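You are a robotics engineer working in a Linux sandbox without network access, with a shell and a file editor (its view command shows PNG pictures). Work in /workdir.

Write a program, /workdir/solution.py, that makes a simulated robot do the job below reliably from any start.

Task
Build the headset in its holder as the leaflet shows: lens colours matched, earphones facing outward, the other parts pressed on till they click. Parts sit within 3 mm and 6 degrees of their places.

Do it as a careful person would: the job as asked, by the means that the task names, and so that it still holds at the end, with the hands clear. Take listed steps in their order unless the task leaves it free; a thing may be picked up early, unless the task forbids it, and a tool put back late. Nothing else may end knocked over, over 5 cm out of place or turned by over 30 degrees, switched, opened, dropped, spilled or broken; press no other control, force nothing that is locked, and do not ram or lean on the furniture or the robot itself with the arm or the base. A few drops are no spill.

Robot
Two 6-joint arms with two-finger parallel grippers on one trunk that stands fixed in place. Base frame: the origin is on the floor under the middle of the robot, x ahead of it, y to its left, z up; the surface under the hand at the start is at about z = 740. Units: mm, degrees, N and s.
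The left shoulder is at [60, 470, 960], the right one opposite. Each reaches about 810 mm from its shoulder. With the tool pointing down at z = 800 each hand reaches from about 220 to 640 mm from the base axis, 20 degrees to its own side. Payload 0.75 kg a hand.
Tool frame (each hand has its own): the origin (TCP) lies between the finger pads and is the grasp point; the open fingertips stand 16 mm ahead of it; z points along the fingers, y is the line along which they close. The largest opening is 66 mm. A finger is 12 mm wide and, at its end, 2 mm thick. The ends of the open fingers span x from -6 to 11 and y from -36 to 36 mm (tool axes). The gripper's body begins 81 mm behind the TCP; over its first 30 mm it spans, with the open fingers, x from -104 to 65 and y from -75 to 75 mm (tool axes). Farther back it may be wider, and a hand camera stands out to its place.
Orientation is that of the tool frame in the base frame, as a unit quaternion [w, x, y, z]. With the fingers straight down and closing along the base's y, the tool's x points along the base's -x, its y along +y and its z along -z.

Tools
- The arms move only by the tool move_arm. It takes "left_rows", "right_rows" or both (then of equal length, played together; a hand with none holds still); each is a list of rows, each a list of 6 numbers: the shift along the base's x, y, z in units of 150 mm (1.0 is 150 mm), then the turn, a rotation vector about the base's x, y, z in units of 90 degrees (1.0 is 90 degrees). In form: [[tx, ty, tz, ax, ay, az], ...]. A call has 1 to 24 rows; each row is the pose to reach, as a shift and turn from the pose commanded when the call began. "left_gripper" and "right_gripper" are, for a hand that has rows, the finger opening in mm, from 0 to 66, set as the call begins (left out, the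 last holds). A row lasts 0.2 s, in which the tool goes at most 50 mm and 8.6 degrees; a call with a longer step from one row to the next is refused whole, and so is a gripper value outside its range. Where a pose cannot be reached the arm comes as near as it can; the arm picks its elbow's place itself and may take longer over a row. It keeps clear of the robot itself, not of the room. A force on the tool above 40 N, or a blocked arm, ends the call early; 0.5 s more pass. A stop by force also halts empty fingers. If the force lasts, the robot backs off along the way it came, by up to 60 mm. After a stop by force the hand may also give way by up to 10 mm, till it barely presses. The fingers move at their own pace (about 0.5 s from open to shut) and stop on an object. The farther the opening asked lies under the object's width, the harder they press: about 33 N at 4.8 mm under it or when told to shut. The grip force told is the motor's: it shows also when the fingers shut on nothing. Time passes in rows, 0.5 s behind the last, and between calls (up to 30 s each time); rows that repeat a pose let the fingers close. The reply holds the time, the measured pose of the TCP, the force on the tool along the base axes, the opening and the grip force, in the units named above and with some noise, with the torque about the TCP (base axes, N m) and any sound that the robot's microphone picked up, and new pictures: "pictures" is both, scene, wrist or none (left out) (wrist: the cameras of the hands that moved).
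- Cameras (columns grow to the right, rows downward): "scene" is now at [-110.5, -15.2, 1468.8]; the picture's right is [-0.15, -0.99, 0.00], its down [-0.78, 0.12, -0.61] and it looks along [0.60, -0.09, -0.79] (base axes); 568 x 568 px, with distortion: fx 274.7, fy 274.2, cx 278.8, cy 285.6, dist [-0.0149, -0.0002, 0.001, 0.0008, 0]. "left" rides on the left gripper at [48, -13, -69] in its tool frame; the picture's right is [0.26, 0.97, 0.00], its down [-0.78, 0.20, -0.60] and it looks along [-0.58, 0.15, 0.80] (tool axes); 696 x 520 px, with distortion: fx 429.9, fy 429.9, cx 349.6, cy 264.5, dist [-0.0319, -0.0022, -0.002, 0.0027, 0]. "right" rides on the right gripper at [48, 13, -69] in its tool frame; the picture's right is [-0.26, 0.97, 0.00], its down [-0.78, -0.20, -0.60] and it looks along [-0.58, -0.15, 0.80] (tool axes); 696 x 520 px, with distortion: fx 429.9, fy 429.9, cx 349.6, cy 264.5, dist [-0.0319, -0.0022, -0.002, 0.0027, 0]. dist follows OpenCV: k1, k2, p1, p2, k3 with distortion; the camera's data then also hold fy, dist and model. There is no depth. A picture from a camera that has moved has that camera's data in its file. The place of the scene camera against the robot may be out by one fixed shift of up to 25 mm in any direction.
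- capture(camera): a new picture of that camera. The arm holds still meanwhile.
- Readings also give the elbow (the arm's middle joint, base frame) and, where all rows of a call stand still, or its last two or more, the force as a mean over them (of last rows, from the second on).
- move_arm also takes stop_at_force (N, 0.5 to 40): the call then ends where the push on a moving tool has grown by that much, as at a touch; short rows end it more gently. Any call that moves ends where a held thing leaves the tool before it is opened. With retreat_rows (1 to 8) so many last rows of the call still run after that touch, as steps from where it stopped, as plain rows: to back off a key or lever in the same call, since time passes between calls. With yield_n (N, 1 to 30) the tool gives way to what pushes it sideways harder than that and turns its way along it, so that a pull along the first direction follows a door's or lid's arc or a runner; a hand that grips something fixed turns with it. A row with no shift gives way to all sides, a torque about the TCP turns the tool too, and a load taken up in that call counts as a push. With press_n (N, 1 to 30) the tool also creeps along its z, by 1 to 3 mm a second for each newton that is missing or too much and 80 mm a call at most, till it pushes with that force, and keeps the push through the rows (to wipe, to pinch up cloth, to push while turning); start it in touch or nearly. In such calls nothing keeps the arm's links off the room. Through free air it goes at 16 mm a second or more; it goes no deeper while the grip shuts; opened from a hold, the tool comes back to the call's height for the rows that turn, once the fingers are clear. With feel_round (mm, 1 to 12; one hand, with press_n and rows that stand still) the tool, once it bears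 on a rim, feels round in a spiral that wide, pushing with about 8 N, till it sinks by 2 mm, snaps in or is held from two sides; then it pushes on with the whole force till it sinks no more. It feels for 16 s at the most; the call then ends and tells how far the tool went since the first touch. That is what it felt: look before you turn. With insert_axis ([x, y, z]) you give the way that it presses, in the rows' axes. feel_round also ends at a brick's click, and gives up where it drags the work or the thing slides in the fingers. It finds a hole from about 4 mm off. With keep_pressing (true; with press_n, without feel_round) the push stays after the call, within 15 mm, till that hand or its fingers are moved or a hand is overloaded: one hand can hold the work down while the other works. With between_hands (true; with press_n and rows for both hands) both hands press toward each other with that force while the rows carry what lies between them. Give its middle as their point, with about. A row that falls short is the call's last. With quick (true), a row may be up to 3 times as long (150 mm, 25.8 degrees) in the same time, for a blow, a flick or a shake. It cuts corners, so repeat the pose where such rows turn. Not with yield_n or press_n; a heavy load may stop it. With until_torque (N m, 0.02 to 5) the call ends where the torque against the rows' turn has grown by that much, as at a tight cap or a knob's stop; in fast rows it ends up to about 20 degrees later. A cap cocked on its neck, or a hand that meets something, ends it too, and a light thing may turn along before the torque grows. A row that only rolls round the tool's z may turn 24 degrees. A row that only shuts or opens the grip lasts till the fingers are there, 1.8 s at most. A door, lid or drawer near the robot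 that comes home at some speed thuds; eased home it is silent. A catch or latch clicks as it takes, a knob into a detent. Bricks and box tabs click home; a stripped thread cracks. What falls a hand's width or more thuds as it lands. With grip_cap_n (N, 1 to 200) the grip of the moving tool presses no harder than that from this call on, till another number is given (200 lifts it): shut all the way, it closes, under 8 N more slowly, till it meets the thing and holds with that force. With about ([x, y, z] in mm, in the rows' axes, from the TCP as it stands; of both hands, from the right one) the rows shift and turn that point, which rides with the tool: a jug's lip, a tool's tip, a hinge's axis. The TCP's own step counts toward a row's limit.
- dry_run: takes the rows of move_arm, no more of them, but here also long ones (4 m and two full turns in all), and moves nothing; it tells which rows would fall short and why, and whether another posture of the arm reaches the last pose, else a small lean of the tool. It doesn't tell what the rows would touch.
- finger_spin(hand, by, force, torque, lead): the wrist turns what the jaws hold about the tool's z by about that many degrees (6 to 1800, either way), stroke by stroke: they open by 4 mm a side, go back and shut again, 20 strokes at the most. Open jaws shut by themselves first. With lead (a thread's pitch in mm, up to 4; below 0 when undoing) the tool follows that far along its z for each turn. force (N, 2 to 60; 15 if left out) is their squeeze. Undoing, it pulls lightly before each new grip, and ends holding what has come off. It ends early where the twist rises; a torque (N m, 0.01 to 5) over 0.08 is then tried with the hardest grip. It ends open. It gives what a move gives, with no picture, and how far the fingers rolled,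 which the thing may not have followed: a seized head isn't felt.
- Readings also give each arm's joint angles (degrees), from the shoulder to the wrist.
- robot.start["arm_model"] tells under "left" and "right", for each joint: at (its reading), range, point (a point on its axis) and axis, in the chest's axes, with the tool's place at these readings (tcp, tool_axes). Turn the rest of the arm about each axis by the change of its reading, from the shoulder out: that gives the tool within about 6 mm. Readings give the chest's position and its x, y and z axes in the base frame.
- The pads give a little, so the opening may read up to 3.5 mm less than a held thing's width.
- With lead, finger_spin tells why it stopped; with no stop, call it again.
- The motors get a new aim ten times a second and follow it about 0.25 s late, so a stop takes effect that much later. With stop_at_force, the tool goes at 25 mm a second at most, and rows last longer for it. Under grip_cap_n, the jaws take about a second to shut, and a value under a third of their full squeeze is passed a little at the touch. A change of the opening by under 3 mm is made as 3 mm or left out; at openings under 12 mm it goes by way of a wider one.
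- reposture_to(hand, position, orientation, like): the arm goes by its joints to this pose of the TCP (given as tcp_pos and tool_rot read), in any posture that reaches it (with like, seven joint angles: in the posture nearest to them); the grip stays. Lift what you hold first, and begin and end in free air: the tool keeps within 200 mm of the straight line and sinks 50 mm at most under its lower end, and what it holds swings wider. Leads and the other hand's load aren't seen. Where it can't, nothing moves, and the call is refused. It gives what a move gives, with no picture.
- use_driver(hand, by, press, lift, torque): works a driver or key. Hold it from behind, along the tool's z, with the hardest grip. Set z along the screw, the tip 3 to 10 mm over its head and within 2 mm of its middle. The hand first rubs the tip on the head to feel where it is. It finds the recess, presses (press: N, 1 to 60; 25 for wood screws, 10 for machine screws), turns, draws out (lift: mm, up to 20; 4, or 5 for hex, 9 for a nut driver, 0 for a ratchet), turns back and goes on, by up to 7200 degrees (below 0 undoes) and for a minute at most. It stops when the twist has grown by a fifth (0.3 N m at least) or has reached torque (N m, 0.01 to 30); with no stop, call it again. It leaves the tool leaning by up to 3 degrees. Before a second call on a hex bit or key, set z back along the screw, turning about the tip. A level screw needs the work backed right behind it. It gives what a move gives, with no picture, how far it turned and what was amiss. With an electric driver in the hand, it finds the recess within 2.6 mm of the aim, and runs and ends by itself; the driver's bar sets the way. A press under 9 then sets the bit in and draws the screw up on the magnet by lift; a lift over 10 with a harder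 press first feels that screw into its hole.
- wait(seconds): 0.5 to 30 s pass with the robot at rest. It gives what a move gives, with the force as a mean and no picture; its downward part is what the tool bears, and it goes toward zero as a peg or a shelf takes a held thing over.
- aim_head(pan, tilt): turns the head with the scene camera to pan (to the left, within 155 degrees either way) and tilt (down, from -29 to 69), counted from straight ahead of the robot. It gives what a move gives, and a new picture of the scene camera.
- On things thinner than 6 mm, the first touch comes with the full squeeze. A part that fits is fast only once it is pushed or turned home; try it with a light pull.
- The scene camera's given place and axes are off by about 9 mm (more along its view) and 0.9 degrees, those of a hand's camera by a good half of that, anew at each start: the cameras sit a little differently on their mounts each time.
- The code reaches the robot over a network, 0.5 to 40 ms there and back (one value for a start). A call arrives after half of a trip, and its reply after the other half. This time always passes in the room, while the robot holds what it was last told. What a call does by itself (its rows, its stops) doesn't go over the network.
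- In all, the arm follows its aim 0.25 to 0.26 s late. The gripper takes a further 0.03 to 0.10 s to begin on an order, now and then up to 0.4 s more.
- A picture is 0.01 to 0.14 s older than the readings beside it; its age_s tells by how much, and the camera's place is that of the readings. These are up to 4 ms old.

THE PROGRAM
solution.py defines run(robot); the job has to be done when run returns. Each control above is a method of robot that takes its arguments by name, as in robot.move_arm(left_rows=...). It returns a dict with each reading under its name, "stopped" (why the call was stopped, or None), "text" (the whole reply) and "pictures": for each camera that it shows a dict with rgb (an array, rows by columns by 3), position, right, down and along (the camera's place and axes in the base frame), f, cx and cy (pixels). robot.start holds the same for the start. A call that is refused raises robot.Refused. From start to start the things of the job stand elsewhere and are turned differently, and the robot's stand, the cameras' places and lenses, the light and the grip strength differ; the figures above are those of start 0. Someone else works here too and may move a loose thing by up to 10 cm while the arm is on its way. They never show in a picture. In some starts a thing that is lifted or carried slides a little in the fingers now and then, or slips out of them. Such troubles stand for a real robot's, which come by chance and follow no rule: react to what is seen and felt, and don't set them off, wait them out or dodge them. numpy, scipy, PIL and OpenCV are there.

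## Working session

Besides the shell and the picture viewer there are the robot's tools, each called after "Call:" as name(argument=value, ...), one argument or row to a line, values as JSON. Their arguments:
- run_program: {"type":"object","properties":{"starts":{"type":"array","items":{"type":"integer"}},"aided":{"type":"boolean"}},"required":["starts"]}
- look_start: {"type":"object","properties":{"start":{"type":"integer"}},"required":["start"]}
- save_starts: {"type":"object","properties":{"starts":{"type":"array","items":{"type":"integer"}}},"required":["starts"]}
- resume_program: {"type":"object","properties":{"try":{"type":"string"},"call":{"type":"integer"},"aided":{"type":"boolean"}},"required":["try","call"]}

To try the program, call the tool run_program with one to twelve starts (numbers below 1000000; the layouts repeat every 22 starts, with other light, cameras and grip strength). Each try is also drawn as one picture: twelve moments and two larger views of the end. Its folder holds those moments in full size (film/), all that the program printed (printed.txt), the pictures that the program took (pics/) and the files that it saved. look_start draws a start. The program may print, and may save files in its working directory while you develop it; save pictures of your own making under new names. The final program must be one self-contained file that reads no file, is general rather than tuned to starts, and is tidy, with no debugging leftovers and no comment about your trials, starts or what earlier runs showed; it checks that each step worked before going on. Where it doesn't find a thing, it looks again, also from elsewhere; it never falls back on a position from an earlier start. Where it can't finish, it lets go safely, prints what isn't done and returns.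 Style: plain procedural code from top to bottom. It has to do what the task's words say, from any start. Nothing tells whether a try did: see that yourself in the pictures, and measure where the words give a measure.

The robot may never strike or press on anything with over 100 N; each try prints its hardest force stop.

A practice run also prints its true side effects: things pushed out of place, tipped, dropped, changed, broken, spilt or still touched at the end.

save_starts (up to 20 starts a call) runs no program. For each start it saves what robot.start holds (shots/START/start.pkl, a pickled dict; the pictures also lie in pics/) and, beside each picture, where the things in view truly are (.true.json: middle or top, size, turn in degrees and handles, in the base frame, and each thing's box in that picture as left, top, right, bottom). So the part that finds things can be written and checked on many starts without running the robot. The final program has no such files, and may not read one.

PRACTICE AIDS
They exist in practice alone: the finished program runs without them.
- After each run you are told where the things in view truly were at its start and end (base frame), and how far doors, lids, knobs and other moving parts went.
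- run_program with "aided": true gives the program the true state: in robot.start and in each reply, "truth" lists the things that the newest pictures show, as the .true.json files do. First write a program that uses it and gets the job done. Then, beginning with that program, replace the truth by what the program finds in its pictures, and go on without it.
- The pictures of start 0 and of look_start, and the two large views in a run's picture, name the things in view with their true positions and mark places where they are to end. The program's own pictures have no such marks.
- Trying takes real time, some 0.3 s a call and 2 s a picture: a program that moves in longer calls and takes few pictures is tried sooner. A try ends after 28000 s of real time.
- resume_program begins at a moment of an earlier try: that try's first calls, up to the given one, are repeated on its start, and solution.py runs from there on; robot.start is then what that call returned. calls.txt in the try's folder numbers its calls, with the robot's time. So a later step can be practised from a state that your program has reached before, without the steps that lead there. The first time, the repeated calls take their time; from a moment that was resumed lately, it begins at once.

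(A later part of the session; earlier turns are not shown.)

```bash
cd /workdir && cat src/3arm.py src/4belief.py
```

```text
# ---------------------------------------------------------------- the arms

HANDS = ("left", "right")
SHOULDER = {"left": np.array([60, 470, 960.0]), "right": np.array([60, -470, 960.0])}
MIRROR = {"left": np.array([-1, 1, 1, -1, 1, -1]), "right": np.ones(6)}
UPPER_ARM, FOREARM, HAND_LENGTH, ELBOW_BEND = 305.94, 300.0, 199.7, 11.31


def links(hand, q):
    """The frames of the six joints and of the tool, counted from the shoulder."""
    q = q * MIRROR[hand]
    steps = [turn("z", q[0]), turn("y", q[1] + ELBOW_BEND), pose(UPPER_ARM * Z) @ turn("y", q[2] - ELBOW_BEND),
             pose(FOREARM * Z) @ turn("z", q[3]), turn("y", q[4]), turn("z", q[5]), pose(HAND_LENGTH * Z)]
    return np.array(list(itertools.accumulate(steps, np.matmul)))


def read_pose(hand, q):
    """The pose that the robot tells for these joint angles."""
    return pose(SHOULDER[hand]) @ links(hand, q)[6]


def joint_slopes(hand, q, point=None):
    """The nudge of the tool, or of a point that rides with it, for one degree at each joint."""
    frames = links(hand, q)
    axes = frames[range(6), :3, [2, 1, 1, 2, 1, 2]] * MIRROR[hand][:, None]
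    lever = (frames[6, :3, 3] if point is None else point) - frames[:6, :3, 3]
    return np.c_[np.radians(np.cross(axes, lever)), axes].T


def angles_for(hand, T):
    """Joint angles for one or many tool poses counted from the shoulder; out of reach, the elbow is straight."""
    wrist = T[..., :3, 3] - HAND_LENGTH * T[..., :3, 2]
    d = np.clip(norm(wrist), 50, UPPER_ARM + FOREARM - 0.1)
    swing, slope = np.arctan2(wrist[..., 1], wrist[..., 0]), np.arctan2(norm(wrist[..., :2]), wrist[..., 2])
    upper = slope - np.arccos((UPPER_ARM ** 2 + d ** 2 - FOREARM ** 2) / (2 * UPPER_ARM * d))
    fore = slope + np.arccos((FOREARM ** 2 + d ** 2 - UPPER_ARM ** 2) / (2 * FOREARM * d))
    c, s, cf, sf = np.cos(swing), np.sin(swing), np.cos(fore), np.sin(fore)
    W = np.stack([c * cf, s * cf, -sf, -s, c, 0 * c, c * sf, s * sf, cf], -1).reshape(c.shape + (3, 3)) @ T[..., :3, :3]
    q = np.stack([swing, upper, fore - upper, np.arctan2(W[..., 1, 2], W[..., 0, 2]), np.arccos(np.clip(W[..., 2, 2], -1, 1)),
                  np.arctan2(W[..., 2, 1], -W[..., 2, 0])], -1)
    return (np.degrees(q) + [0, -ELBOW_BEND, ELBOW_BEND, 0, 0, 0]) * MIRROR[hand]


def sag(hand, q):
    """Degrees by which the arm's own weight pulls each joint off its command."""
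    frames = links(hand, q)
    weights = [(2, 7.85, 0.7 * frames[2, :3, 3]), (3, 7.36, apply(frames[2], 0.55 * FOREARM * Z)),
               (5, 1.18, apply(frames[5], 45 * Z)), (6, 7.06, apply(frames[5], [-8, 0, 95]))]
    torque = sum(-np.degrees(joint_slopes(hand, q, point)[2]) * newtons / 1000 * (np.arange(6) < carried_by)
                 for carried_by, newtons, point in weights)
    return torque * [0, 0.135, 0.135, 0.9, 0.5, 0]


def told_pose(reply, hand):
    return pose(reply[f"{hand}_tcp_pos"], Rotation.from_quat(np.roll(reply[f"{hand}_tool_rot"], -1)).as_matrix())


def told_angles(reply, hand):
    """The joint angles, sharpened with the more finely told pose of the tool."""
    q = np.delete(reply[f"{hand}_joint angles"], 2)
    scale = np.array([0.08] * 3 + [0.04] * 3)
    slopes = np.vstack([joint_slopes(hand, q) / scale[:, None], np.eye(6) / 0.04])
    return q + np.linalg.lstsq(slopes, np.r_[between(read_pose(hand, q), told_pose(reply, hand)) / scale, np.zeros(6)], rcond=None)[0]
# ---------------------------------------------------------------- what is believed: one Kalman filter over all poses

FRAMES = [hand + kind for hand in HANDS for kind in (" base", "", " camera")] + ["scene camera", *MODELS]
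SLOT = {name: slice(6 * i, 6 * i + 6) for i, name in enumerate(FRAMES + [hand + " joints" for hand in HANDS])}
STATES = 6 * len(SLOT)
DRIFT = np.array([0.5] * 3 + [0.1] * 3)
BELIEF = {}
ARM = {}


def believe(name, parent, T, spread):
    """Starts a frame anew: its pose in its parent, and the doubt about it (mm and degrees)."""
    BELIEF["parent"][name], BELIEF["pose"][name] = parent, T
    BELIEF["cov"][SLOT[name]] = BELIEF["cov"][:, SLOT[name]] = 0
    doubt(name, spread)


def doubt(name, spread, pivot=None):
    """Adds doubt about a frame: shifts along its parent's axes, and turns about its origin or a pivot."""
    slopes = np.diag(np.array(spread, float))
    if pivot is not None:
        slopes = carried(slopes, pose(pivot), BELIEF["pose"][name])
    BELIEF["cov"][SLOT[name], SLOT[name]] += slopes @ slopes.T


def forget(name):
    BELIEF["parent"].pop(name, None)


def known():
    return [name for name in MODELS if name in BELIEF["parent"]]


def carried(slopes, source, target):
    """Slopes of a frame's nudge, turned into those of another frame that rides with it."""
    return np.vstack([slopes[:3] + np.radians(np.cross(slopes[3:].T, target[:3, 3] - source[:3, 3])).T, slopes[3:]])


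def turned(T, slopes):
    return np.vstack([T[:3, :3] @ slopes[:3], T[:3, :3] @ slopes[3:]])


def frame(name):
    """A frame's pose in the room, and the slopes of its nudge with the filter's states."""
    if name is None:
        return np.eye(4), np.zeros((6, STATES))
    above, slopes = frame(BELIEF["parent"][name])
    if name in HANDS:
        q, base = ARM[name]["q"] + BELIEF["joints"][name], above
        above = base @ links(name, q)[6]
        slopes = carried(slopes, base, above)
        slopes[:, SLOT[name + " joints"]] = turned(base, joint_slopes(name, q))
    T = above @ BELIEF["pose"][name]
    slopes = carried(slopes, above, T)
    slopes[:, SLOT[name]] = turned(above, np.eye(6))
    return T, slopes


def where(name):
    return frame(name)[0]


def relative(name, other):
    """The pose of one frame in another, and its slopes."""
    (T, slopes), (O, others) = frame(name), frame(other)
    return inv(O) @ T, turned(inv(O), slopes - carried(others, O, T))


def attach(name, parent, spread):
    """Lets a thing ride with another frame from now on."""
    change = np.eye(STATES)
    BELIEF["pose"][name], change[SLOT[name]] = relative(name, parent)
    BELIEF["parent"][name], BELIEF["cov"] = parent, change @ BELIEF["cov"] @ change.T
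    doubt(name, spread)


def moved_by(hand, travel):
    """What the arm's model leaves unexplained changes slowly along the hand's way."""
    kept, slot = np.exp(-travel / 300), SLOT[hand]
    BELIEF["pose"][hand] = nudged(np.eye(4), kept * between(np.eye(4), BELIEF["pose"][hand]))
    BELIEF["cov"][slot] *= kept
    BELIEF["cov"][:, slot] *= kept
    doubt(hand, DRIFT * np.sqrt(1.02 - kept ** 2))


def shift_belief(start, step):
    BELIEF["pose"] = {name: nudged(T, step[SLOT[name]]) for name, T in start["pose"].items()}
    BELIEF["joints"] = {hand: q + step[SLOT[hand + " joints"]] for hand, q in start["joints"].items()}


def weigh(cov, slopes, weight, misses):
    """The filter's step and new covariance after some measurements."""
    cov = np.linalg.solve(np.eye(STATES) + cov @ (slopes.T * weight) @ slopes, cov)
    return cov @ (slopes.T @ (weight * misses)), (cov + cov.T) / 2


def constrain(name, other, wanted, spread):
    """Takes in that a frame has a certain pose in another, within some spread."""
    T, slopes = relative(name, other)
    step, BELIEF["cov"] = weigh(BELIEF["cov"], slopes, 1 / np.square(spread, dtype=float), between(T, wanted))
    shift_belief(BELIEF, step)


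def begin_belief(start):
    BELIEF.update(parent={}, pose={}, joints={}, cov=np.zeros((STATES, STATES)))
    for hand in HANDS:
        q = told_angles(start, hand)
        ARM[hand] = {"q": q, "width": start[f"{hand}_gripper_width"], "aim": read_pose(hand, q - sag(hand, q)), "bias": np.zeros(6)}
        BELIEF["joints"][hand] = np.zeros(6)
        doubt(hand + " joints", [1, 1, 1, 2, 2, 2])
        believe(hand + " base", None, pose(SHOULDER[hand]), [4, 4, 4, 0.3, 0.3, 0.3])
        believe(hand, hand + " base", np.eye(4), DRIFT)
        believe(hand + " camera", hand, inv(told_pose(start, hand)) @ prepare(start["pictures"][hand])["told"], [5, 5, 5, 0.5, 0.5, 0.5])


def tool_at(hand, q):
    """Where the tool truly is when the joints read so."""
    return BELIEF["pose"][hand + " base"] @ links(hand, q + BELIEF["joints"][hand])[6] @ BELIEF["pose"][hand]


def reading_for(hand, T):
    """What the joints read when the tool truly has this pose."""
    return angles_for(hand, inv(BELIEF["pose"][hand + " base"]) @ T @ inv(BELIEF["pose"][hand])) - BELIEF["joints"][hand]


# ---------------------------------------------------------------- measuring in pictures


@functools.lru_cache(maxsize=64)
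def fingers_model(width):
    return shape(*[(FINGER_BLACK, points * [1, side, 1] + side * width / 2 * Y) for side in (1, -1) for points in FINGER])


def arm_solids(hand):
    """The fingers, the palm and the forearm, each with its pose."""
    forearm = where(hand + " base") @ links(hand, ARM[hand]["q"] + BELIEF["joints"][hand])[3]
    return [(fingers_model(round(ARM[hand]["width"], 1)), where(hand)), (PALM, where(hand)), (FOREARM_MODEL, forearm)]


def scene_of(camera):
    """Names of all that may show in a camera's picture, and their models with poses in the camera."""
    to_camera = inv(where(camera))
    members = [(name, MODELS[name], where(name)) for name in known()]
    for hand in HANDS:
        members += [(hand, *solid) for solid in arm_solids(hand)[:1 if camera == hand + " camera" else 3]]
    return [m[0] for m in members], [(model, to_camera @ T) for _, model, T in members], to_camera[:3, 2]


def outline_slopes(view, camera, names):
    """The outline points of the named things, and the slopes of their places with the filter's states."""
    members, scene, up = scene_of(camera)
    edges = outline(view, scene, up, [members.index(name) for name in names])
    slopes, owned = np.zeros((len(edges["owner"]), STATES)), {}
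    for name in names:
        owned[name] = own = edges["owner"] == members.index(name)
        T, moves = relative(name, camera)
        slopes[own] = pixel_slopes(view, T, edges["points"][own], edges["normal"][own]) @ moves
    return edges, slopes, owned


def unsure(slopes, cov):
    """How many pixels an outline may be off."""
    return np.sqrt(((slopes @ cov) * slopes).sum() / max(len(slopes), 1))


def best_draw(view, edges, slopes, cov):
    """The shifts of an outline's points for the best of many poses drawn from the belief."""
    spread = unsure(slopes, cov)
    shifts, alike = edge_matches(view, edges, int(min(3.5 * spread, 80)))
    values, vectors = np.linalg.eigh(slopes @ cov @ slopes.T)
    draws = np.random.default_rng(0).normal(size=(3000, 6))
    predicted = 1.2 * draws * np.sqrt(np.abs(values[-6:])) @ vectors[:, -6:].T
    score = (alike ** 3 * np.exp(-0.5 * ((shifts - predicted[..., None]) / (1 + spread / 6)) ** 2)).max(2).mean(1)
    return predicted[np.argmax(score - 0.002 * (draws ** 2).sum(1))]


def fit_picture(view, camera, names):
    """Pulls the belief onto the edges in a picture; tells for each thing in view which share of its outline fits."""
    start, step, rough = dict(BELIEF), np.zeros(STATES), BELIEF["cov"]
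    edges, slopes, owned = outline_slopes(view, camera, names)
    names = sorted((name for name in names if owned[name].sum() >= 12), key=lambda name: -owned[name].sum())
    if not names:
        return {}
    for name, sliding in itertools.product(names, (True, False)):
        own = owned[name]
        spread, mine = unsure(slopes[own], rough), {key: value[own] for key, value in edges.items()}
        if spread < 4 or own.sum() < 12 or sliding and name in HANDS:
            continue
        if sliding:
            asked = mine["normal"] @ best_shift(view, mine, min(4 * spread, 90), 2 + (spread > 12))[0]
        else:
            asked = best_draw(view, mine, slopes[own], rough)
        change, rough = weigh(rough, slopes[own], np.full(own.sum(), (0.15 if sliding else 0.4) / own.sum()), asked)
        step += change
        shift_belief(start, step)
        edges, slopes, owned = outline_slopes(view, camera, names)
    widest = max(unsure(slopes[own], rough) for own in owned.values())
    for reach in (20, 12, 6, 3)[int(widest < 3) + int(widest < 1):]:
        if len(slopes) < 12:
            return dict.fromkeys(names, 0.0)
        shifts, alike = edge_matches(view, edges, reach)
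        drawn = slopes @ step
        share = sum(own / (1 + own.sum() / 60) for own in owned.values())
        for spread in np.maximum(reach / np.array([2, 3, 4]), 1):
            asked, trust = pull(shifts, alike, slopes @ step - drawn, spread)
            step, BELIEF["cov"] = weigh(start["cov"], slopes, trust * share / (0.3 + 0.4 * spread) ** 2, asked + drawn)
        shift_belief(start, step)
        if reach > 3:
            edges, slopes, owned = outline_slopes(view, camera, names)
    return {name: float(trust[own].sum() / max(own.sum(), 12)) for name, own in owned.items()}


def observe(view, camera, names):
    """Takes in a picture, leaving out the things that don't fit it; tells how well each thing in view fits."""
    before, failed = copy.deepcopy(BELIEF), {}
    while True:
        fits = fit_picture(view, camera, [name for name in names if name not in failed]) if len(failed) < len(names) else {}
        bad = {name: fit for name, fit in fits.items() if fit < min(FITS, min(fits.values()) + 0.1)}
        if not bad:
            return {**fits, **failed}
        failed.update(bad)
        BELIEF.update(copy.deepcopy(before))


FITS = 0.42
```

```bash
cd /workdir && cat src/5find.py src/6plan.py
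```

```text
# ---------------------------------------------------------------- finding things on the table

REGION = (200.0, 860.0, -620.0, 520.0)


def colour_features(rgb):
    """How dark, light, blue and orange some colours are; all four are zero for the wood of the table."""
    total = rgb.sum(-1) + 20
    warm, red = (rgb[..., 0] - rgb[..., 2]) / total, (rgb[..., 0] - rgb[..., 1]) / total
    blue, orange = np.clip((-warm - 0.05) / 0.1, 0, 1), np.clip((red - 0.14) / 0.08, 0, 1)
    plain = np.clip(np.maximum((0.12 - warm) / 0.06, (200 - total) / 60), 0, 1) * (1 - blue) * (1 - orange)
    shade = np.pi / 2 * np.clip(np.log(total / 130) / np.log(480 / 130), 0, 1)
    return np.stack([plain * np.cos(shade), plain * np.sin(shade), blue, orange], -1).astype(np.float32)


def survey_picture(view, camera):
    """Adds to a view its colour features, with the light taken out by the table's colour, and what is already explained."""
    rgb = cv2.GaussianBlur(view["rgb"], (0, 0), 0.6)
    total = rgb.sum(-1) + 20
    wood = rgb[((rgb[..., 0] - rgb[..., 2]) / total > 0.07) & ((rgb[..., 0] - rgb[..., 1]) / total < 0.11) & (total > 170)]
    view["features"] = colour_features(rgb * WOOD / (np.median(wood, axis=0) if len(wood) > 2000 else WOOD))
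    _, scene, up = scene_of(camera)
    grid = np.stack(np.meshgrid(*(np.arange(0, n, 4.0) for n in view["size"])), -1)
    taken = (cast(view, scene, up, grid.reshape(-1, 2))[1] >= 0).reshape(grid.shape[:2]).astype(np.uint8)
    view["free"] = 1.0 - cv2.dilate(cv2.resize(taken, tuple(view["size"]), interpolation=cv2.INTER_NEAREST), np.ones((7, 7))).astype(np.float32)
    view["features"] *= view["free"][..., None]
    view["small"] = {}


def from_above(view, C, image, height, cell):
    """An image laid out on a level plane over the region of the work, and the places of its cells."""
    x, y = np.meshgrid(np.arange(*REGION[:2], cell), np.arange(*REGION[2:], cell), indexing="ij")
    places = np.stack([x, y, np.full(x.shape, height)], -1)
    pixels = project(view, apply(inv(C), places)).astype(np.float32)
    return cv2.remap(image, np.clip(pixels, -9, 9999), None, cv2.INTER_LINEAR), places


def likely_places(view, C, model, height):
    """The few places where the picture shows a patch of about the model's size and colour."""
    radius = np.sort(np.ptp(model["points"], axis=0))[1:].mean() / 2
    look = sum(colour_features(0.85 * s["colour"]) * np.sort(np.ptp(s["points"], axis=0))[1:].prod() for s in model["solids"])
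    image, places = from_above(view, C, view["features"] @ (look / norm(look)).astype(np.float32), height, max(2.0, radius / 10))
    sigma = 0.7 * min(radius / 2, 10)
    patch = cv2.GaussianBlur(image, (0, 0), sigma) - 0.8 * cv2.GaussianBlur(image, (0, 0), 2 * sigma)
    peaks = (patch == cv2.dilate(patch, np.ones((9, 9)))) & (patch > 0.06)
    return places[peaks][np.argsort(-patch[peaks])[:8]]


def overlap(view, C, model, T, reach):
    """Slides a model's silhouette about in the picture; gives its best likeness (0 to 1) and its pose there."""
    in_camera = inv(C) @ T
    corners = project(view, apply(in_camera, model["points"]))
    stride = max(1, int(np.ptp(corners, axis=0).max() / 30))
    low, high = (corners.min(0) / stride).astype(int) - 4, (corners.max(0) / stride).astype(int) + 5
    if (high < 0).any() or (low * stride > view["size"]).any() or stride > 30:
        return 0.0, T
    grid = (np.stack(np.meshgrid(np.arange(low[0], high[0]), np.arange(low[1], high[1])), -1) + 0.5) * stride - 0.5
    _, owner, colour = cast(view, [(model, in_camera)], C[2, :3], grid.reshape(-1, 2))
    drawn = cv2.GaussianBlur(colour_features(colour).reshape(*grid.shape[:2], 4), (0, 0), 0.6)
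    window = cv2.dilate((owner >= 0).reshape(grid.shape[:2]).astype(np.float32), np.ones((7, 7)))
    if stride not in view["small"]:
        small = cv2.blur(view["features"], (stride, stride))[stride // 2::stride, stride // 2::stride]
        view["small"][stride] = np.pad(small, ((80, 80), (80, 80), (0, 0)))
    n = int(np.clip(reach * view["f"][0] / in_camera[2, 3] / stride, 2, 30))
    field = view["small"][stride][low[1] - n + 80:high[1] + n + 80, low[0] - n + 80:high[0] + n + 80]
    score = 2 * cv2.matchTemplate(field, drawn, cv2.TM_CCORR) / (cv2.matchTemplate((field ** 2).sum(2), window, cv2.TM_CCORR) + (drawn ** 2).sum() + 1)
    y, x = np.unravel_index(score.argmax(), score.shape)
    centre = apply(T, model["points"]).mean(0)
    ray = C[:3, :3] @ rays(view, project(view, apply(inv(C), centre)) + np.array([x - n, y - n]) * stride)
    return float(score[y, x]), pose(C[:3, 3] + ray * (centre[2] - C[2, 3]) / ray[2] - centre) @ T


def guesses(view, camera, name, ways_up, places=None):
    """Poses in which a thing may lie on the table in this picture, the likeliest first."""
    C, model, found = where(camera), MODELS[name], []
    for rest in ways_up:
        points = apply(rest, model["points"])
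        centre, size = (points.min(0) + points.max(0)) / 2, np.ptp(points, axis=0).max()
        plain = name in PARTS and PARTS[name]["round"] and abs(rest[2, 2]) > 0.99
        for place in likely_places(view, C, model, TABLE + centre[2]) if places is None else places:
            tried = [overlap(view, C, model, pose([*place[:2], TABLE]) @ turn("z", yaw) @ pose(-centre * [1, 1, 0]) @ rest, 0.45 * size)
                     for yaw in ([0] if plain else range(0, 360, 15))]
            for k, (score, T) in enumerate(tried):
                if score > 0.3 and score >= max(tried[k - 1][0], tried[(k + 1) % len(tried)][0]):
                    found.append(max((overlap(view, C, model, nudged(T, np.r_[0, 0, 0, 0, 0, yaw]), 0.15 * size)
                                      for yaw in ([0] if plain else (-5, 0, 5))), key=lambda guess: guess[0]))
    return sorted(found, key=lambda guess: -guess[0])


def rests(name):
    return [rest for rest, _ in PARTS[name]["rests"]]


def middle(name, T):
    points = MODELS[name]["points"]
    return apply(T, (points.min(0) + points.max(0)) / 2)


def lay(name, camera, T):
    """Believes that a thing lies on the table, about where a camera shows it."""
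    believe(name, camera, inv(where(camera)) @ T, [0] * 6)
    attach(name, None, [4, 4, 0, 0, 0, 0 if name in PARTS and PARTS[name]["round"] and abs(T[2, 2]) > 0.99 else 5])
    doubt(name, [0, 0, 4, 1, 1, 0])
    constrain(name, None, T, [1e3, 1e3, 0.2, 0.3, 0.3, 1e3])


def colour_shows(view, camera, name):
    """Whether the picture has blue or orange where a lens part should have it."""
    T = relative(name, camera)[0]
    corners = project(view, apply(T, MODELS[name]["points"]))
    pixels = np.stack(np.meshgrid(*np.linspace(corners.min(0), corners.max(0), 50).T), -1).reshape(-1, 2)
    colour = cast(view, [(MODELS[name], T)], where(camera)[2, :3], pixels)[2]
    drawn = colour_features(colour)[:, 2:] * (colour.max(1, keepdims=True) > 60)
    return (drawn * sample(view["features"], pixels[None])[0, :, 2:]).sum() > 0.25 * drawn.sum() + 15


def identify(view, camera, name, candidates):
    """Tries the best guesses against the picture's edges; gives the best one's score and pose."""
    before, best = copy.deepcopy(BELIEF), (0.0, None)
    for score, T in candidates[:5]:
        if score > max(0.4, candidates[0][0] - 0.12):
            lay(name, camera, T)
            fit = fit_picture(view, camera, [name]).get(name, 0.0)
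            if fit > FITS and ("lens" not in name or colour_shows(view, camera, name)):
                score = overlap(view, where(camera), MODELS[name], where(name), 0)[0] * np.sqrt(fit)
                best = max(best, (score, where(name)), key=lambda entry: entry[0])
            BELIEF.update(copy.deepcopy(before))
    return best


def spot_parts(view, camera, names, enough, any_way_up=False):
    """Adds to the belief those of the named parts that a picture shows clearly enough; small ones have to show more clearly."""
    survey_picture(view, camera)
    found = [(*identify(view, camera, name, guesses(view, camera, name, rests(name)[:None if any_way_up else 1])), name)
             for name in names if name not in known()]
    taken = []
    for score, T, name in sorted(found, key=lambda entry: -entry[0]):
        if score > enough + 0.16 * (np.ptp(MODELS[name]["points"], axis=0).max() < 40) and all(norm(middle(name, T) - place) > 25 for place in taken):
            lay(name, camera, T)
            fit_picture(view, camera, [name])
            taken.append(middle(name, T))


def find_leaflet(view, camera):
    """The leaflet leans somewhere behind the body: a light sheet with bare table before and beside its foot."""
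    along, up = np.linspace(-200, 200, 15), np.array([8, 25, 45, 70])
    inside = [(0, y, 8) for y in along] + [(0, y, z) for y in (-203, 203) for z in up]
    outside = [(0, y, -10) for y in along] + [(0, y, z) for y in (-220, 220) for z in up]
    marks = apply(LEAFLET_LEAN, inside + outside)
    light = np.where(view["free"] > 0, view["features"][..., 1], 0.5).astype(np.float32)
    feet = np.stack(np.meshgrid(np.arange(70, 380, 5), np.arange(-260, 260, 8), [0]), -1).reshape(-1, 1, 3)
    best = (0.0, None)
    for yaw in range(-30, 31, 2):
        seen = sample(light, project(view, apply(relative("body", camera)[0], feet + apply(turn("z", yaw), marks))))
        score = seen[:, :len(inside)].mean(1) - seen[:, len(inside):].mean(1)
        best = max(best, (score.max(), pose(feet[score.argmax(), 0]) @ turn("z", yaw)), key=lambda entry: entry[0])
    if best[0] > 0.25:
        believe("leaflet", "body", best[1], [0] * 6)
# ---------------------------------------------------------------- room to move

ROOMY = 12.0
ROBOT_PLATE = shape((DARK, box(-200, 185, -620, 620, 600, 840)))
LOWEST = np.array([-100, -60, 29, -165, 14, -168])
HIGHEST = np.array([100, 68, 165, 165, 121, 168])
EASE = np.array([10, 8, 25, 40, 16, 15])


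def other(hand):
    return HANDS[1 - HANDS.index(hand)]


def held_by(hand):
    return next((name for name in PARTS if BELIEF["parent"].get(name) == hand), None)


def shut_hand():
    """Points on the shut hand: x, y, z, the room that each needs, and to which side it moves as the fingers open."""
    points = []
    for back in (0, 3, 7, 12, 18, 25, 33, 43, 54, 65, 78):
        low, high = max(-0.5 - 0.353 * back, -23), 9.5 + 0.205 * back + 7 * (back > 50)
        for y in {0.095 * back + 0.9, min(0.9 + 0.425 * back, 18.3 + 0.095 * back)}:
            points += [(x, side * y, 15.4 - back, 0.05 * back, side) for x in np.linspace(low, high, 3 + back // 18) for side in (1, -1)]
    points += [(x, y, z, 12, 0) for x in (-16, 3, 22) for y in np.linspace(-69, 69, 9) for z in (-86, -105)]
    points += [(x, y, z, 17, 0) for x, z in ((54, -76), (45, -100), (-40, -112), (-65, -118), (-93, -107), (-95, -122)) for y in (-13, 13)]
    return np.array(points + [(0, 0, z, 42, 0) for z in (-135, -165, -200)])


SHUT_HAND = shut_hand()


def hand_points(width):
    return SHUT_HAND[:, :4] + np.multiply.outer(np.minimum(width, 66) / 2, np.outer(SHUT_HAND[:, 4], [0, 1, 0, 0]))


def skin(model, radius):
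    """Points along a model's edges, with the room that they need."""
    points = np.vstack([np.linspace(a, b, 2 + int(norm(b - a) / 10)) for a, b, _, _ in model["edges"]])
    points = points[np.unique((points / 6).round(), axis=0, return_index=True)[1]]
    return np.c_[points, np.full(len(points), radius)]


def placed(T, points):
    """Points with radii, brought to many poses."""
    moved = points[..., :3] @ np.swapaxes(T[..., :3, :3], -1, -2) + T[..., None, :3, 3]
    return np.concatenate([moved, np.broadcast_to(points[..., 3:], moved.shape[:-1] + (1,))], -1)


def arm_points(hand, T, points):
    """The given points of the hand at many tool poses, and points along the forearm."""
    q = np.radians(angles_for(hand, pose(-SHOULDER[hand]) @ T) * MIRROR[hand] + [0, ELBOW_BEND, 0, 0, 0, 0])
    swing, upper = q[..., 0], q[..., 1]
    elbow = SHOULDER[hand] + UPPER_ARM * np.stack([np.cos(swing) * np.sin(upper), np.sin(swing) * np.sin(upper), np.cos(upper)], -1)
    forearm = np.linspace(T[..., :3, 3] - HAND_LENGTH * T[..., :3, 2], elbow, 7, axis=-2)
    return np.concatenate([placed(T, points), np.concatenate([forearm, np.full(forearm.shape[:-1] + (1,), 42)], -1)], -2)


def clearance(points, solids, floor=TABLE):
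    """The least gap that each set of points leaves to the table and to some models; no more than ROOMY."""
    flat = points.reshape(-1, 4)
    gap = np.minimum(flat[:, 2] - floor - flat[:, 3], ROOMY)
    low, high = (flat[:, :3] - flat[:, 3:] - ROOMY).T.copy(), (flat[:, :3] + flat[:, 3:] + ROOMY).T.copy()
    for model, T in solids:
        corners = apply(T, model["points"])
        near = np.flatnonzero(low[2] < corners[:, 2].max())
        for axis in (0, 1):
            near = near[(low[axis, near] < corners[:, axis].max()) & (high[axis, near] > corners[:, axis].min())]
        local = np.c_[apply(inv(T), flat[near, :3]), np.ones(len(near))]
        for solid in model["solids"] if len(near) else ():
            distance = (solid["planes"] @ local.T).max(0)
            if solid["hole"] is not None:
                distance = np.maximum(distance, -(solid["hole"] @ local.T).max(0))
            gap[near] = np.minimum(gap[near], distance - flat[near, 3])
    return gap.reshape(points.shape[:-1]).min(-1)


def obstacles(*but):
    return [(MODELS[name], where(name)) for name in known() if name not in but] + [(ROBOT_PLATE, np.eye(4))]


def strain(hand, T):
    """How awkward some tool poses are for an arm; infinite where it can't take them."""
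    q = reading_for(hand, T)
    margin = np.minimum(q - LOWEST, HIGHEST - q)
    return np.where((margin > 0).all(-1), (np.maximum(1 - margin / EASE, 0) ** 2).sum(-1), np.inf)


# ---------------------------------------------------------------- where to look from

SIGHT = pose(rot=turn("x", 9)[:3, :3])
VIEWS = np.array([turn("z", around) @ turn("y", 180 - slant) @ turn("z", roll)
                  for around in range(0, 360, 15) for slant in range(8, 90, 9) for roll in range(0, 360, 20)])


def viewpoint(hand, point, distance, slant, unlike=()):
    """A tool pose from which the hand's camera sees a point: about so far from straight down, and not along the directions in unlike."""
    ahead = VIEWS[:, :3, 2]
    T = pose(point) @ VIEWS @ pose(-distance * Z) @ inv(SIGHT) @ inv(BELIEF["pose"][hand + " camera"])
    cost = strain(hand, T) + ((np.degrees(np.arccos(-ahead[:, 2])) - slant) / 20) ** 2 + norm(reading_for(hand, T) - ARM[hand]["q"]) / 120
    cost += sum(3 * np.maximum(np.abs(ahead @ direction) - 0.3, 0) ** 2 / 0.49 for direction in unlike)
    order = np.argsort(cost)[:np.isfinite(cost).sum()]
    solids = obstacles(held_by(hand)) + arm_solids(other(hand))
    for chosen in np.split(order, range(150, len(order), 150))[:6] if len(order) else ():
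        free = clearance(arm_points(hand, T[chosen], hand_points(66) + [0, 0, 0, 22]), solids) > 5
        line = point - ahead[chosen, None] * np.linspace(30, distance, 20)[:, None]
        blocked = clearance(np.concatenate([line, np.full(line.shape[:2] + (1,), 0.0)], -1), solids) < 8
        if free.any():
            return T[chosen[free][np.argmin((cost[chosen] + 4 * blocked)[free])]]
    return None


# ---------------------------------------------------------------- how to take a part and where to bring it

OPEN_TO_TAKE, OPEN_TO_LEAVE, HOVER = 14.0, 8.0, 55.0


def backed_off(tools, distance):
    return tools @ pose(-distance * Z)


def ease(hand, name, poses, rise):
    """How awkward each grasp of a part is in some poses that differ only in place and heading, leaving other things aside."""
    part = PARTS[name]
    points = placed(poses[0] @ part["grasps"], hand_points(part["widths"]))
    able = (points[..., 2] - points[..., 3]).min(1) > TABLE - 1
    tools = poses[:, None] @ part["grasps"][able]
    cost = np.full((len(poses), len(able)), np.inf)
    lean = np.degrees(np.arccos(np.clip(-tools[..., 2, 2], -1, 1)))
    nearby = np.maximum(strain(hand, pose(rise * Z) @ tools), strain(hand, backed_off(tools, HOVER / 2)))
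    cost[:, able] = np.maximum(strain(hand, tools), nearby / 2) + np.minimum((lean / 50) ** 2, 2)
    return cost + part["costs"] / 2


def room(hand, name, T, solids, rise=HOVER, opening=OPEN_TO_TAKE):
    """The cost of each grasp of a part in one pose, with what little room some solids leave."""
    part = PARTS[name]
    cost = ease(hand, name, T[None], rise)[0]
    tight = np.zeros(len(cost))
    for back, wider in ((0, opening), (0, 0), (15, opening), (35, opening), (HOVER, opening)):
        able = np.flatnonzero(np.isfinite(cost + tight))
        points = arm_points(hand, backed_off(T @ part["grasps"][able], back), hand_points(part["widths"][able] + wider))
        gap = clearance(points, solids, TABLE - 3)
        if wider:
            gap = np.minimum(gap, clearance(points, [(MODELS[name], T)], 0) + 3)
        tight[able] = np.maximum(tight[able], np.where(gap > 1.5, (np.maximum(7 - gap, 0) / 3.5) ** 2, np.inf))
    return cost + tight


def obstacles_by_then(name, *but):
    """What will be in the way when it is a part's turn."""
    earlier = list(PARTS)[:list(PARTS).index(name)]
    return obstacles(name, *earlier, *but) + [(MODELS[built], where("body") @ PARTS[built]["goal"]) for built in earlier]


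def on_table(places, margin):
    """Whether places lie amid where the parts lay at first, or no more than some margin outside."""
    return (places[..., :2] @ BARE["planes"][:, :2].T + BARE["planes"][:, 2]).max(-1) < margin


def free_poses(name, rest, solids):
    """Poses on the bare table, amid where the parts lay, in which a part may be set down; and how crowded it is there."""
    places = np.stack(np.meshgrid(np.arange(290, 640, 30), np.arange(-420, 400, 30), [TABLE]), -1).reshape(-1, 3)
    places = places[on_table(places, 0)]
    rest = pose(-middle(name, rest) * [1, 1, 0]) @ rest
    yaws = [0] if PARTS[name]["round"] and abs(rest[2, 2]) > 0.99 else range(0, 360, 15)
    poses = np.array([pose(place) for place in places])[:, None] @ np.array([turn("z", yaw) @ rest for yaw in yaws])
    outline_points = placed(poses, np.c_[MODELS[name]["points"][::1 + len(MODELS[name]["points"]) // 40]].dot(np.eye(3, 4)))
    free = clearance(outline_points, solids, 0) > 11
    crowded = sum(clearance(np.c_[places + 8 * Z, np.full(len(places), radius)][:, None], solids, 0) < 0 for radius in (30, 50, 75))
    return poses[free], np.broadcast_to(0.4 * crowded[:, None], free.shape)[free]


def next_move(name, early=False):
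    """The first move of the easiest way to bring a part to its place, if need be with stops on the table (early: with one at least).
    Gives the way's cost, the hand, the grasp's index, and the frame and pose to leave the part in."""
    part, twins = PARTS[name], PARTS[name]["twins"]
    now, then = obstacles(name), obstacles_by_then(name)
    takes = np.array([room(hand, name, where(name), now) for hand in HANDS])
    for hand, index in (entry[1:] for entry in TRIED if entry[0] == name):
        takes[HANDS.index(hand)] += 1.5 * (np.abs(part["grasps"] - part["grasps"][index]).max((1, 2)) < 2)
    fits = 1.5 * np.array([room(hand, name, where("body") @ part["goal"], then, part["depth"] + 25, OPEN_TO_LEAVE) for hand in HANDS])
    poses, risks, costs = [part["goal"][None]], [[0]], [fits[None]]
    for rest, risk in part["rests"] if early or (takes + fits[:, twins].min(1)).min() > EASY else ():
        some, crowded = free_poses(name, rest, now + then) if np.isfinite(risk) else ((), ())
        if len(some):
            poses.append(some)
            risks.append(risk + crowded)
            costs.append(np.stack([ease(hand, name, some, HOVER) for hand in HANDS], 1))
    poses, risks, costs = np.concatenate(poses), np.concatenate(risks), np.concatenate(costs).astype(np.float32)
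    checked = {0}
    while True:
        onward = np.r_[0, np.full(len(poses) - 1, np.inf)].astype(np.float32)
        for _ in range(3):
            holding = (costs + onward[:, None, None]).min(0)[:, twins].min(1)
            onward[1:] = risks[1:] + (costs[1:] + holding).min((1, 2))
        way, taking = [], takes
        while len(way) < 5 and (not way or way[-1][-1]):
            leaving = costs + np.r_[np.inf if early and not way else 0, onward[1:]].astype(np.float32)[:, None, None]
            total = taking[:, None] + leaving.min(0)[:, twins]
            h, k, index = np.unravel_index(total.argmin(), total.shape)
            way.append((total.min(), h, k, index, leaving[:, h, twins[k, index]].argmin()))
            taking = costs[way[-1][-1]]
        cost, h, k, index, stop = way[0]
        unchecked = {move[-1] for move in way} - checked
        if not unchecked or not np.isfinite(cost):
            return cost, HANDS[h], index, None if stop else "body", poses[stop] @ turn("z", 360 * k / len(twins))
        for stop in unchecked:
            costs[stop] = [room(hand, name, poses[stop], now + then) for hand in HANDS]
            alike = norm(poses[:, :3, 3] - poses[stop, :3, 3]) < 10
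            risks[alike] += 0.2 * (np.arange(len(poses)) != stop)[alike]
        checked |= unchecked


EASY = 6.0
BARE, TRIED = {}, []
```

```bash
cd /workdir && cat src/7move.py src/80survey.py src/81take.py
```

```text
# ---------------------------------------------------------------- moving and looking

FRICTION = np.array([0.3, 0.6, 0.35, 0.2, 0.15, 0.4])
SOFTNESS = np.array([0.65, 0.2, 0.2, 1.3, 0.75, 1.3])
LEARNING = np.array([0.4, 0.5, 0.4, 0.25, 0.25, 0.25])
PARKED = np.array([-5, -15, 100, 0, 90, 0.0])
HEARD, CLICKED = [], set()


class Trouble(Exception):
    """A step went wrong, in a way after which another try makes sense."""


def take_in(reply):
    """Notes the readings of a reply."""
    HEARD.append(reply.get("heard") or "")
    for hand in HANDS:
        q = told_angles(reply, hand)
        travel = norm(between(read_pose(hand, q), read_pose(hand, ARM[hand]["q"])) * [1, 1, 1, 3, 3, 3])
        ARM[hand].update(q=q, width=reply[f"{hand}_gripper_width"], force=np.array(reply[f"{hand}_ft_force"]))
        if travel > 0.5:
            moved_by(hand, travel)
    return reply


def play(robot, hand, commands, width=None, **options):
    """Sends joint commands to an arm, one a row."""
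    for first in range(0, len(commands), 24):
        aims = [read_pose(hand, np.clip(q, LOWEST - 3, HIGHEST + 1.5)) for q in commands[first:first + 24]]
        rows = [(between(ARM[hand]["aim"], aim) / [150, 150, 150, 90, 90, 90]).tolist() for aim in aims]
        grip = {} if width is None else {f"{hand}_gripper": float(width)}
        reply = take_in(robot.move_arm(**{f"{hand}_rows": rows}, **grip, **options))
        ARM[hand]["aim"] = aims[-1]
        if reply["stopped"] or "short by" in reply["text"]:
            ARM[hand]["aim"] = told_pose(reply, hand)
            raise Trouble(f"the {hand} arm stopped: {reply['stopped'] or 'out of reach'}")
    return reply


def commanded(hand):
    return angles_for(hand, pose(-SHOULDER[hand]) @ ARM[hand]["aim"])


def command_for(hand, q, heading):
    """The joint command that makes an arm come to rest at some angles, when its joints get there in certain directions."""
    return q - sag(hand, q) + ARM[hand]["bias"] + FRICTION * np.clip(heading / 0.12, -1, 1)


def steps_along(hand, stations, shift=46.0, angle=8.0):
    """Joint angles on straight lines between some stations, close enough for one row each."""
    steps = []
    for a, b in zip(stations, stations[1:]):
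        fine = [read_pose(hand, q) for q in np.linspace(a, b, 9)]
        longest = max(max(norm(d[:3]) / shift, norm(d[3:]) / angle) for d in map(between, fine, fine[1:]))
        steps += list(np.linspace(a, b, 1 + int(np.ceil(8 * longest)))[1:])
    return steps


def travel(robot, hand, goal, width=None):
    """Brings an arm to some joint angles, by way of a raised shoulder where things are in the way."""
    start, held = ARM[hand]["q"], held_by(hand)
    points = hand_points(round(max(ARM[hand]["width"], width or 0)))
    if held:
        points = np.vstack([points, placed(BELIEF["pose"][held], skin(PARTS[held]["model"], 3))])
    solids, ways = obstacles(held) + arm_solids(other(hand)), []
    for lifts in sorted(itertools.product((0, 10, 22, 40), repeat=2), key=sum):
        stations = [start, *(q - lift * np.eye(6)[1] for q, lift in zip((start, goal), lifts) if lift), goal]
        T = np.array([tool_at(hand, q) for q in [start] + steps_along(hand, stations, 14, 5)])
        from_ends = np.minimum(norm(T[:, :3, 3] - T[0, :3, 3]), norm(T[:, :3, 3] - T[-1, :3, 3]))
        swept = arm_points(hand, T, points)
        swept[..., 3] += np.minimum(from_ends / 4, 20)[:, None]
        gaps = clearance(swept, solids)
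        ways.append((gaps.min() - min(gaps[0], gaps[-1], 5), stations))
        if ways[-1][0] >= -0.5:
            break
    gap, stations = max(ways, key=lambda way: way[0])
    if gap < -18:
        raise Trouble(f"the {hand} arm has no free way")
    ARM[hand]["bias"] *= np.exp(-norm(goal - start) / 60)
    commands = steps_along(hand, [commanded(hand)] + [command_for(hand, b, b - a) for a, b in zip(stations, stations[1:])])
    play(robot, hand, commands + commands[-1:] or [commanded(hand)], width)


def glide(robot, hand, T, pace=15.0, width=None, free=True):
    """Moves a hand in a straight line; in free air, learns from how far it ends off."""
    start = where(hand)
    way = between(start, T)
    count = 1 + int(max(norm(way[:3]) / pace, norm(way[3:]) / 6))
    path = reading_for(hand, np.array([nudged(start, way * k / count) for k in range(count + 1)]))
    commands = [command_for(hand, b, (b - a) * count) for a, b in zip(path, path[1:])]
    reply = play(robot, hand, steps_along(hand, [commanded(hand)] + commands + commands[-1:]) + commands[-1:], width)
    if free:
        ARM[hand]["bias"] += LEARNING * np.clip(path[-1] - ARM[hand]["q"], -1, 1)
    return reply


def bear(robot, name, hand, tools, forces, point):
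    """Leads a hand through some poses, one a row, while a point that rides with it pushes on a part with some forces; listens for its click."""
    path, commands = reading_for(hand, np.array(tools)), []
    for before, q, force in zip([ARM[hand]["q"], *path], path, forces):
        slopes = joint_slopes(hand, q, apply(links(hand, q)[6], point))
        sinking = np.linalg.solve(slopes, np.r_[0, 0, -1, 0, 0, 0])
        commands.append(command_for(hand, q, 4 * (q - before) + sinking) + SOFTNESS * np.degrees(slopes[:3].T @ force) / 1000)
    HEARD.clear()
    try:
        play(robot, hand, steps_along(hand, [commanded(hand)] + commands) + commands[-1:])
    finally:
        if any("snap" in sound for sound in HEARD):
            CLICKED.add(name)


def settle(robot, hand, T, tolerance, tries=4):
    """Glides to a pose, and tries again until the fingertips are near enough."""
    for _ in range(tries):
        glide(robot, hand, T)
        if norm(apply(where(hand), PAD) - apply(T, PAD)) < tolerance:
            break


def park(robot, hand):
    if norm(ARM[hand]["q"] - PARKED) > 5:
        travel(robot, hand, PARKED)


def grip(robot, hand, width, **options):
    return play(robot, hand, [commanded(hand)], width, **options)


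def snap(robot, hand):
    return prepare(robot.capture(camera=hand)["pictures"][hand])


def in_sight():
    return [name for name in known() if name != "leaflet"]


def look(robot, hand):
    """Takes a picture with a hand's camera and takes in what it shows; gives the view and how well each thing in it fits."""
    view = snap(robot, hand)
    return view, observe(view, hand + " camera", in_sight())


def turn_to(robot, hand, point, distance, slant, unlike=()):
    """Moves a hand so that its camera sees a point; tells whether it could."""
    T = viewpoint(hand, np.array(point, float), distance, slant, unlike)
    if T is not None:
        travel(robot, hand, reading_for(hand, T))
    return T is not None
# ---------------------------------------------------------------- getting to know the place


def find_body(robot):
    """Finds the body, its holder, the strap arms in their stand and the leaflet in a picture from the head."""
    camera = "scene camera"
    for pan, tilt in ((0, 45), (-15, 38), (15, 52)):
        view = prepare(take_in(robot.aim_head(pan=pan, tilt=tilt))["pictures"]["scene"])
        believe(camera, None, view["told"], [15, 15, 15, 1, 1, 1])
        survey_picture(view, camera)
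        score, T = identify(view, camera, "body", guesses(view, camera, "body", [np.eye(4)]))
        if score > 0.4:
            lay("body", camera, T)
            believe("holder", "body", np.eye(4), [0.7, 0.7, 0.3, 0.2, 0.2, 0.4])
            for name, x in (("left strap arm", -80), ("right strap arm", -20)):
                believe(name, "holder", pose([x, -178, 4]), [0.3, 0.3, 0.2, 1, 1.5, 1.5])
            observe(view, camera, ["body", "holder"])
            find_leaflet(view, camera)
            return
    raise Trouble("the headset's body isn't to be seen")


def calibrate(robot, hand):
    """Learns how a hand's camera sits from pictures of the fingers, and the arm's errors from pictures of the body."""
    side, seen, used = 1 - 2 * HANDS.index(hand), 0, []
    for x, y in ((330, 150), (380, 250), (300, 60)):
        if seen < 3 and turn_to(robot, hand, [x, where("body")[1, 3] + side * y, TABLE], 330, 10):
            for width in (20, 44, 66):
                grip(robot, hand, width)
                seen += observe(snap(robot, hand), hand + " camera", [hand]).get(hand, 0) > 0.5
    for distance, slant in ((330, 30), (230, 20), (230, 50)):
        if turn_to(robot, hand, where("body")[:3, 3] + 40 * Z, distance, slant, used):
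            spot_parts(look(robot, hand)[0], hand + " camera", PARTS, 0.55)
            used.append(where(hand + " camera")[:3, 2])


def sweep(robot, hand, names, enough, slant, any_way_up=False):
    """Looks over a hand's side of the table for the parts that are missing."""
    side = 1 - 2 * HANDS.index(hand)
    for x, y in ((340, 90), (340, 320), (600, 320), (620, 90)):
        if not set(names) <= set(known()) and turn_to(robot, hand, [x, where("body")[1, 3] - 60 + side * y, TABLE], 340, slant):
            spot_parts(look(robot, hand)[0], hand + " camera", names, enough, any_way_up)


def survey(robot):
    for hand in HANDS:
        raised = ARM[hand]["q"] - [0, 12, 0, 0, 0, 0]
        play(robot, hand, steps_along(hand, [commanded(hand), raised, PARKED]))
    find_body(robot)
    for hand in HANDS:
        calibrate(robot, hand)
        sweep(robot, hand, PARTS, 0.52, 25)
        park(robot, hand)
    BARE["planes"] = ConvexHull([where(name)[:2, 3] for name in known() if name != "leaflet"]).equations


def find_again(robot, name):
    """Looks for a part where it is believed to be, round there from several sides, and then all over the table."""
    last = middle(name, where(name)) if name in known() else apply(where("body"), [120, 0, 10])
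    if name in known() and BELIEF["parent"][name] in HANDS:
        last[2] = TABLE
        forget(name)
    for hand in sorted(HANDS, key=lambda hand: norm(last - SHOULDER[hand])):
        used = []
        park(robot, other(hand))
        for slant in (15, 45, 30):
            if not turn_to(robot, hand, last, 270, slant, used):
                continue
            used.append(where(hand + " camera")[:3, 2])
            if name in known():
                doubt(name, [1.5] * 3 + [2] * 3 if BELIEF["parent"][name] else [4, 4, 0, 0, 0, 0 if PARTS[name]["round"] else 6])
            view, fits = look(robot, hand)
            if fits.get(name, 0) > 0.5:
                return
            if name in fits and fits[name] < FITS and BELIEF["parent"][name] is None:
                forget(name)
            if name not in known():
                spot_parts(view, hand + " camera", [name], 0.48, True)
                if name in known():
                    return
        if name in known():
            attach(name, None, [0] * 6)
    forget(name)
    for slant, hand in itertools.product((15, 45), HANDS):
        if name not in known():
            park(robot, other(hand))
            sweep(robot, hand, [name], 0.45, slant, True)
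    if name not in known():
        raise Trouble(f"the {name} isn't to be seen")
# ---------------------------------------------------------------- taking and leaving parts

SLIP = np.array([0.6, 0.2, 0.6, 0.7, 2.0, 0.7])
TAKEN_FROM = {}


def check_grip(robot, name, hand):
    """Looks how a held part sits in the fingers, allowing for a slip; tells how well it fits the picture."""
    if ARM[hand]["width"] < 2:
        raise Trouble(f"the {name} has slipped out of the fingers")
    if name == "face cushion":
        squash = np.diag([1, min(1, (ARM[hand]["width"] + 1) / 12), 1, 1])
        MODELS[name] = cushion_model(inv(BELIEF["pose"][name]) @ squash @ BELIEF["pose"][name])
    view, before, tried = snap(robot, hand), copy.deepcopy(BELIEF), []
    for slip in (1, 4):
        BELIEF.update(copy.deepcopy(before))
        doubt(name, slip * SLIP, PAD)
        tried.append((observe(view, hand + " camera", in_sight()).get(name, 0), copy.deepcopy(BELIEF)))
        if tried[0][0] > 0.55:
            break
    fit, belief = tried[-1] if tried[-1][0] > max(tried[0][0] + 0.08, FITS) else tried[0]
    BELIEF.update(belief)
    return fit


def take(robot, name, hand, index):
    """Takes a part in one of its grasps and lifts it."""
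    grasp, width = PARTS[name]["grasps"][index], PARTS[name]["widths"][index]
    TRIED.append((name, hand, index))
    park(robot, other(hand))
    travel(robot, hand, reading_for(hand, backed_off(where(name) @ grasp, HOVER)), min(width + OPEN_TO_TAKE, 66))
    doubt(name, [1, 1, 0, 0, 0, 0])
    if look(robot, hand)[1].get(name, 0) < 0.35:
        raise Trouble(f"the {name} isn't where it was")
    glide(robot, hand, backed_off(where(name) @ grasp, 22))
    look(robot, hand)
    glide(robot, hand, backed_off(where(name) @ grasp, 7))
    settle(robot, hand, where(name) @ grasp, 1.0)
    grip(robot, hand, 0)
    if abs(ARM[hand]["width"] - width + 1.5) > 3.5:
        raise Trouble(f"the fingers missed the {name}")
    TAKEN_FROM[name] = BELIEF["parent"][name], BELIEF["pose"][name]
    off = between(pose(PAD), relative(name, hand)[0] @ grasp @ pose(PAD)) * [1, 0, 1, 0, 1, 0]
    believe(name, hand, nudged(pose(PAD), off) @ inv(grasp @ pose(PAD)), [0] * 6)
    doubt(name, 1.5 * SLIP, PAD)
    glide(robot, hand, pose(40 * Z) @ where(hand), free=False)
    if check_grip(robot, name, hand) < 0.35:
        raise Trouble(f"the {name} doesn't sit right in the fingers")


def tool_for(name, parent, T, height=0.0):
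    """The pose of the hand that holds a part, for the part to be some way above a pose in some frame."""
    return where(parent) @ pose(height * Z) @ T @ inv(BELIEF["pose"][name])


def let_go(robot, name, hand, parent):
    """Opens the fingers and draws the hand back."""
    grip(robot, hand, min(ARM[hand]["width"] + OPEN_TO_LEAVE + 2, 66))
    attach(name, parent, [0.7, 0.7, 0.7, 1.5, 1.5, 1.5])
    MODELS[name] = PARTS[name]["model"]
    glide(robot, hand, backed_off(where(hand), HOVER), free=False)


def set_down(robot, name, hand, T):
    """Sets a held part on the table."""
    travel(robot, hand, reading_for(hand, tool_for(name, None, T, 35)))
    check_grip(robot, name, hand)
    settle(robot, hand, tool_for(name, None, T, 5), 1.5, 2)
    glide(robot, hand, tool_for(name, None, T, -1), 3, free=False)
    let_go(robot, name, hand, None)
    lay(name, hand + " camera", pose([*where(name)[:2, 3] - T[:2, 3], 0]) @ T)
    if look(robot, hand)[1].get(name, 0) < FITS:
        find_again(robot, name)
```

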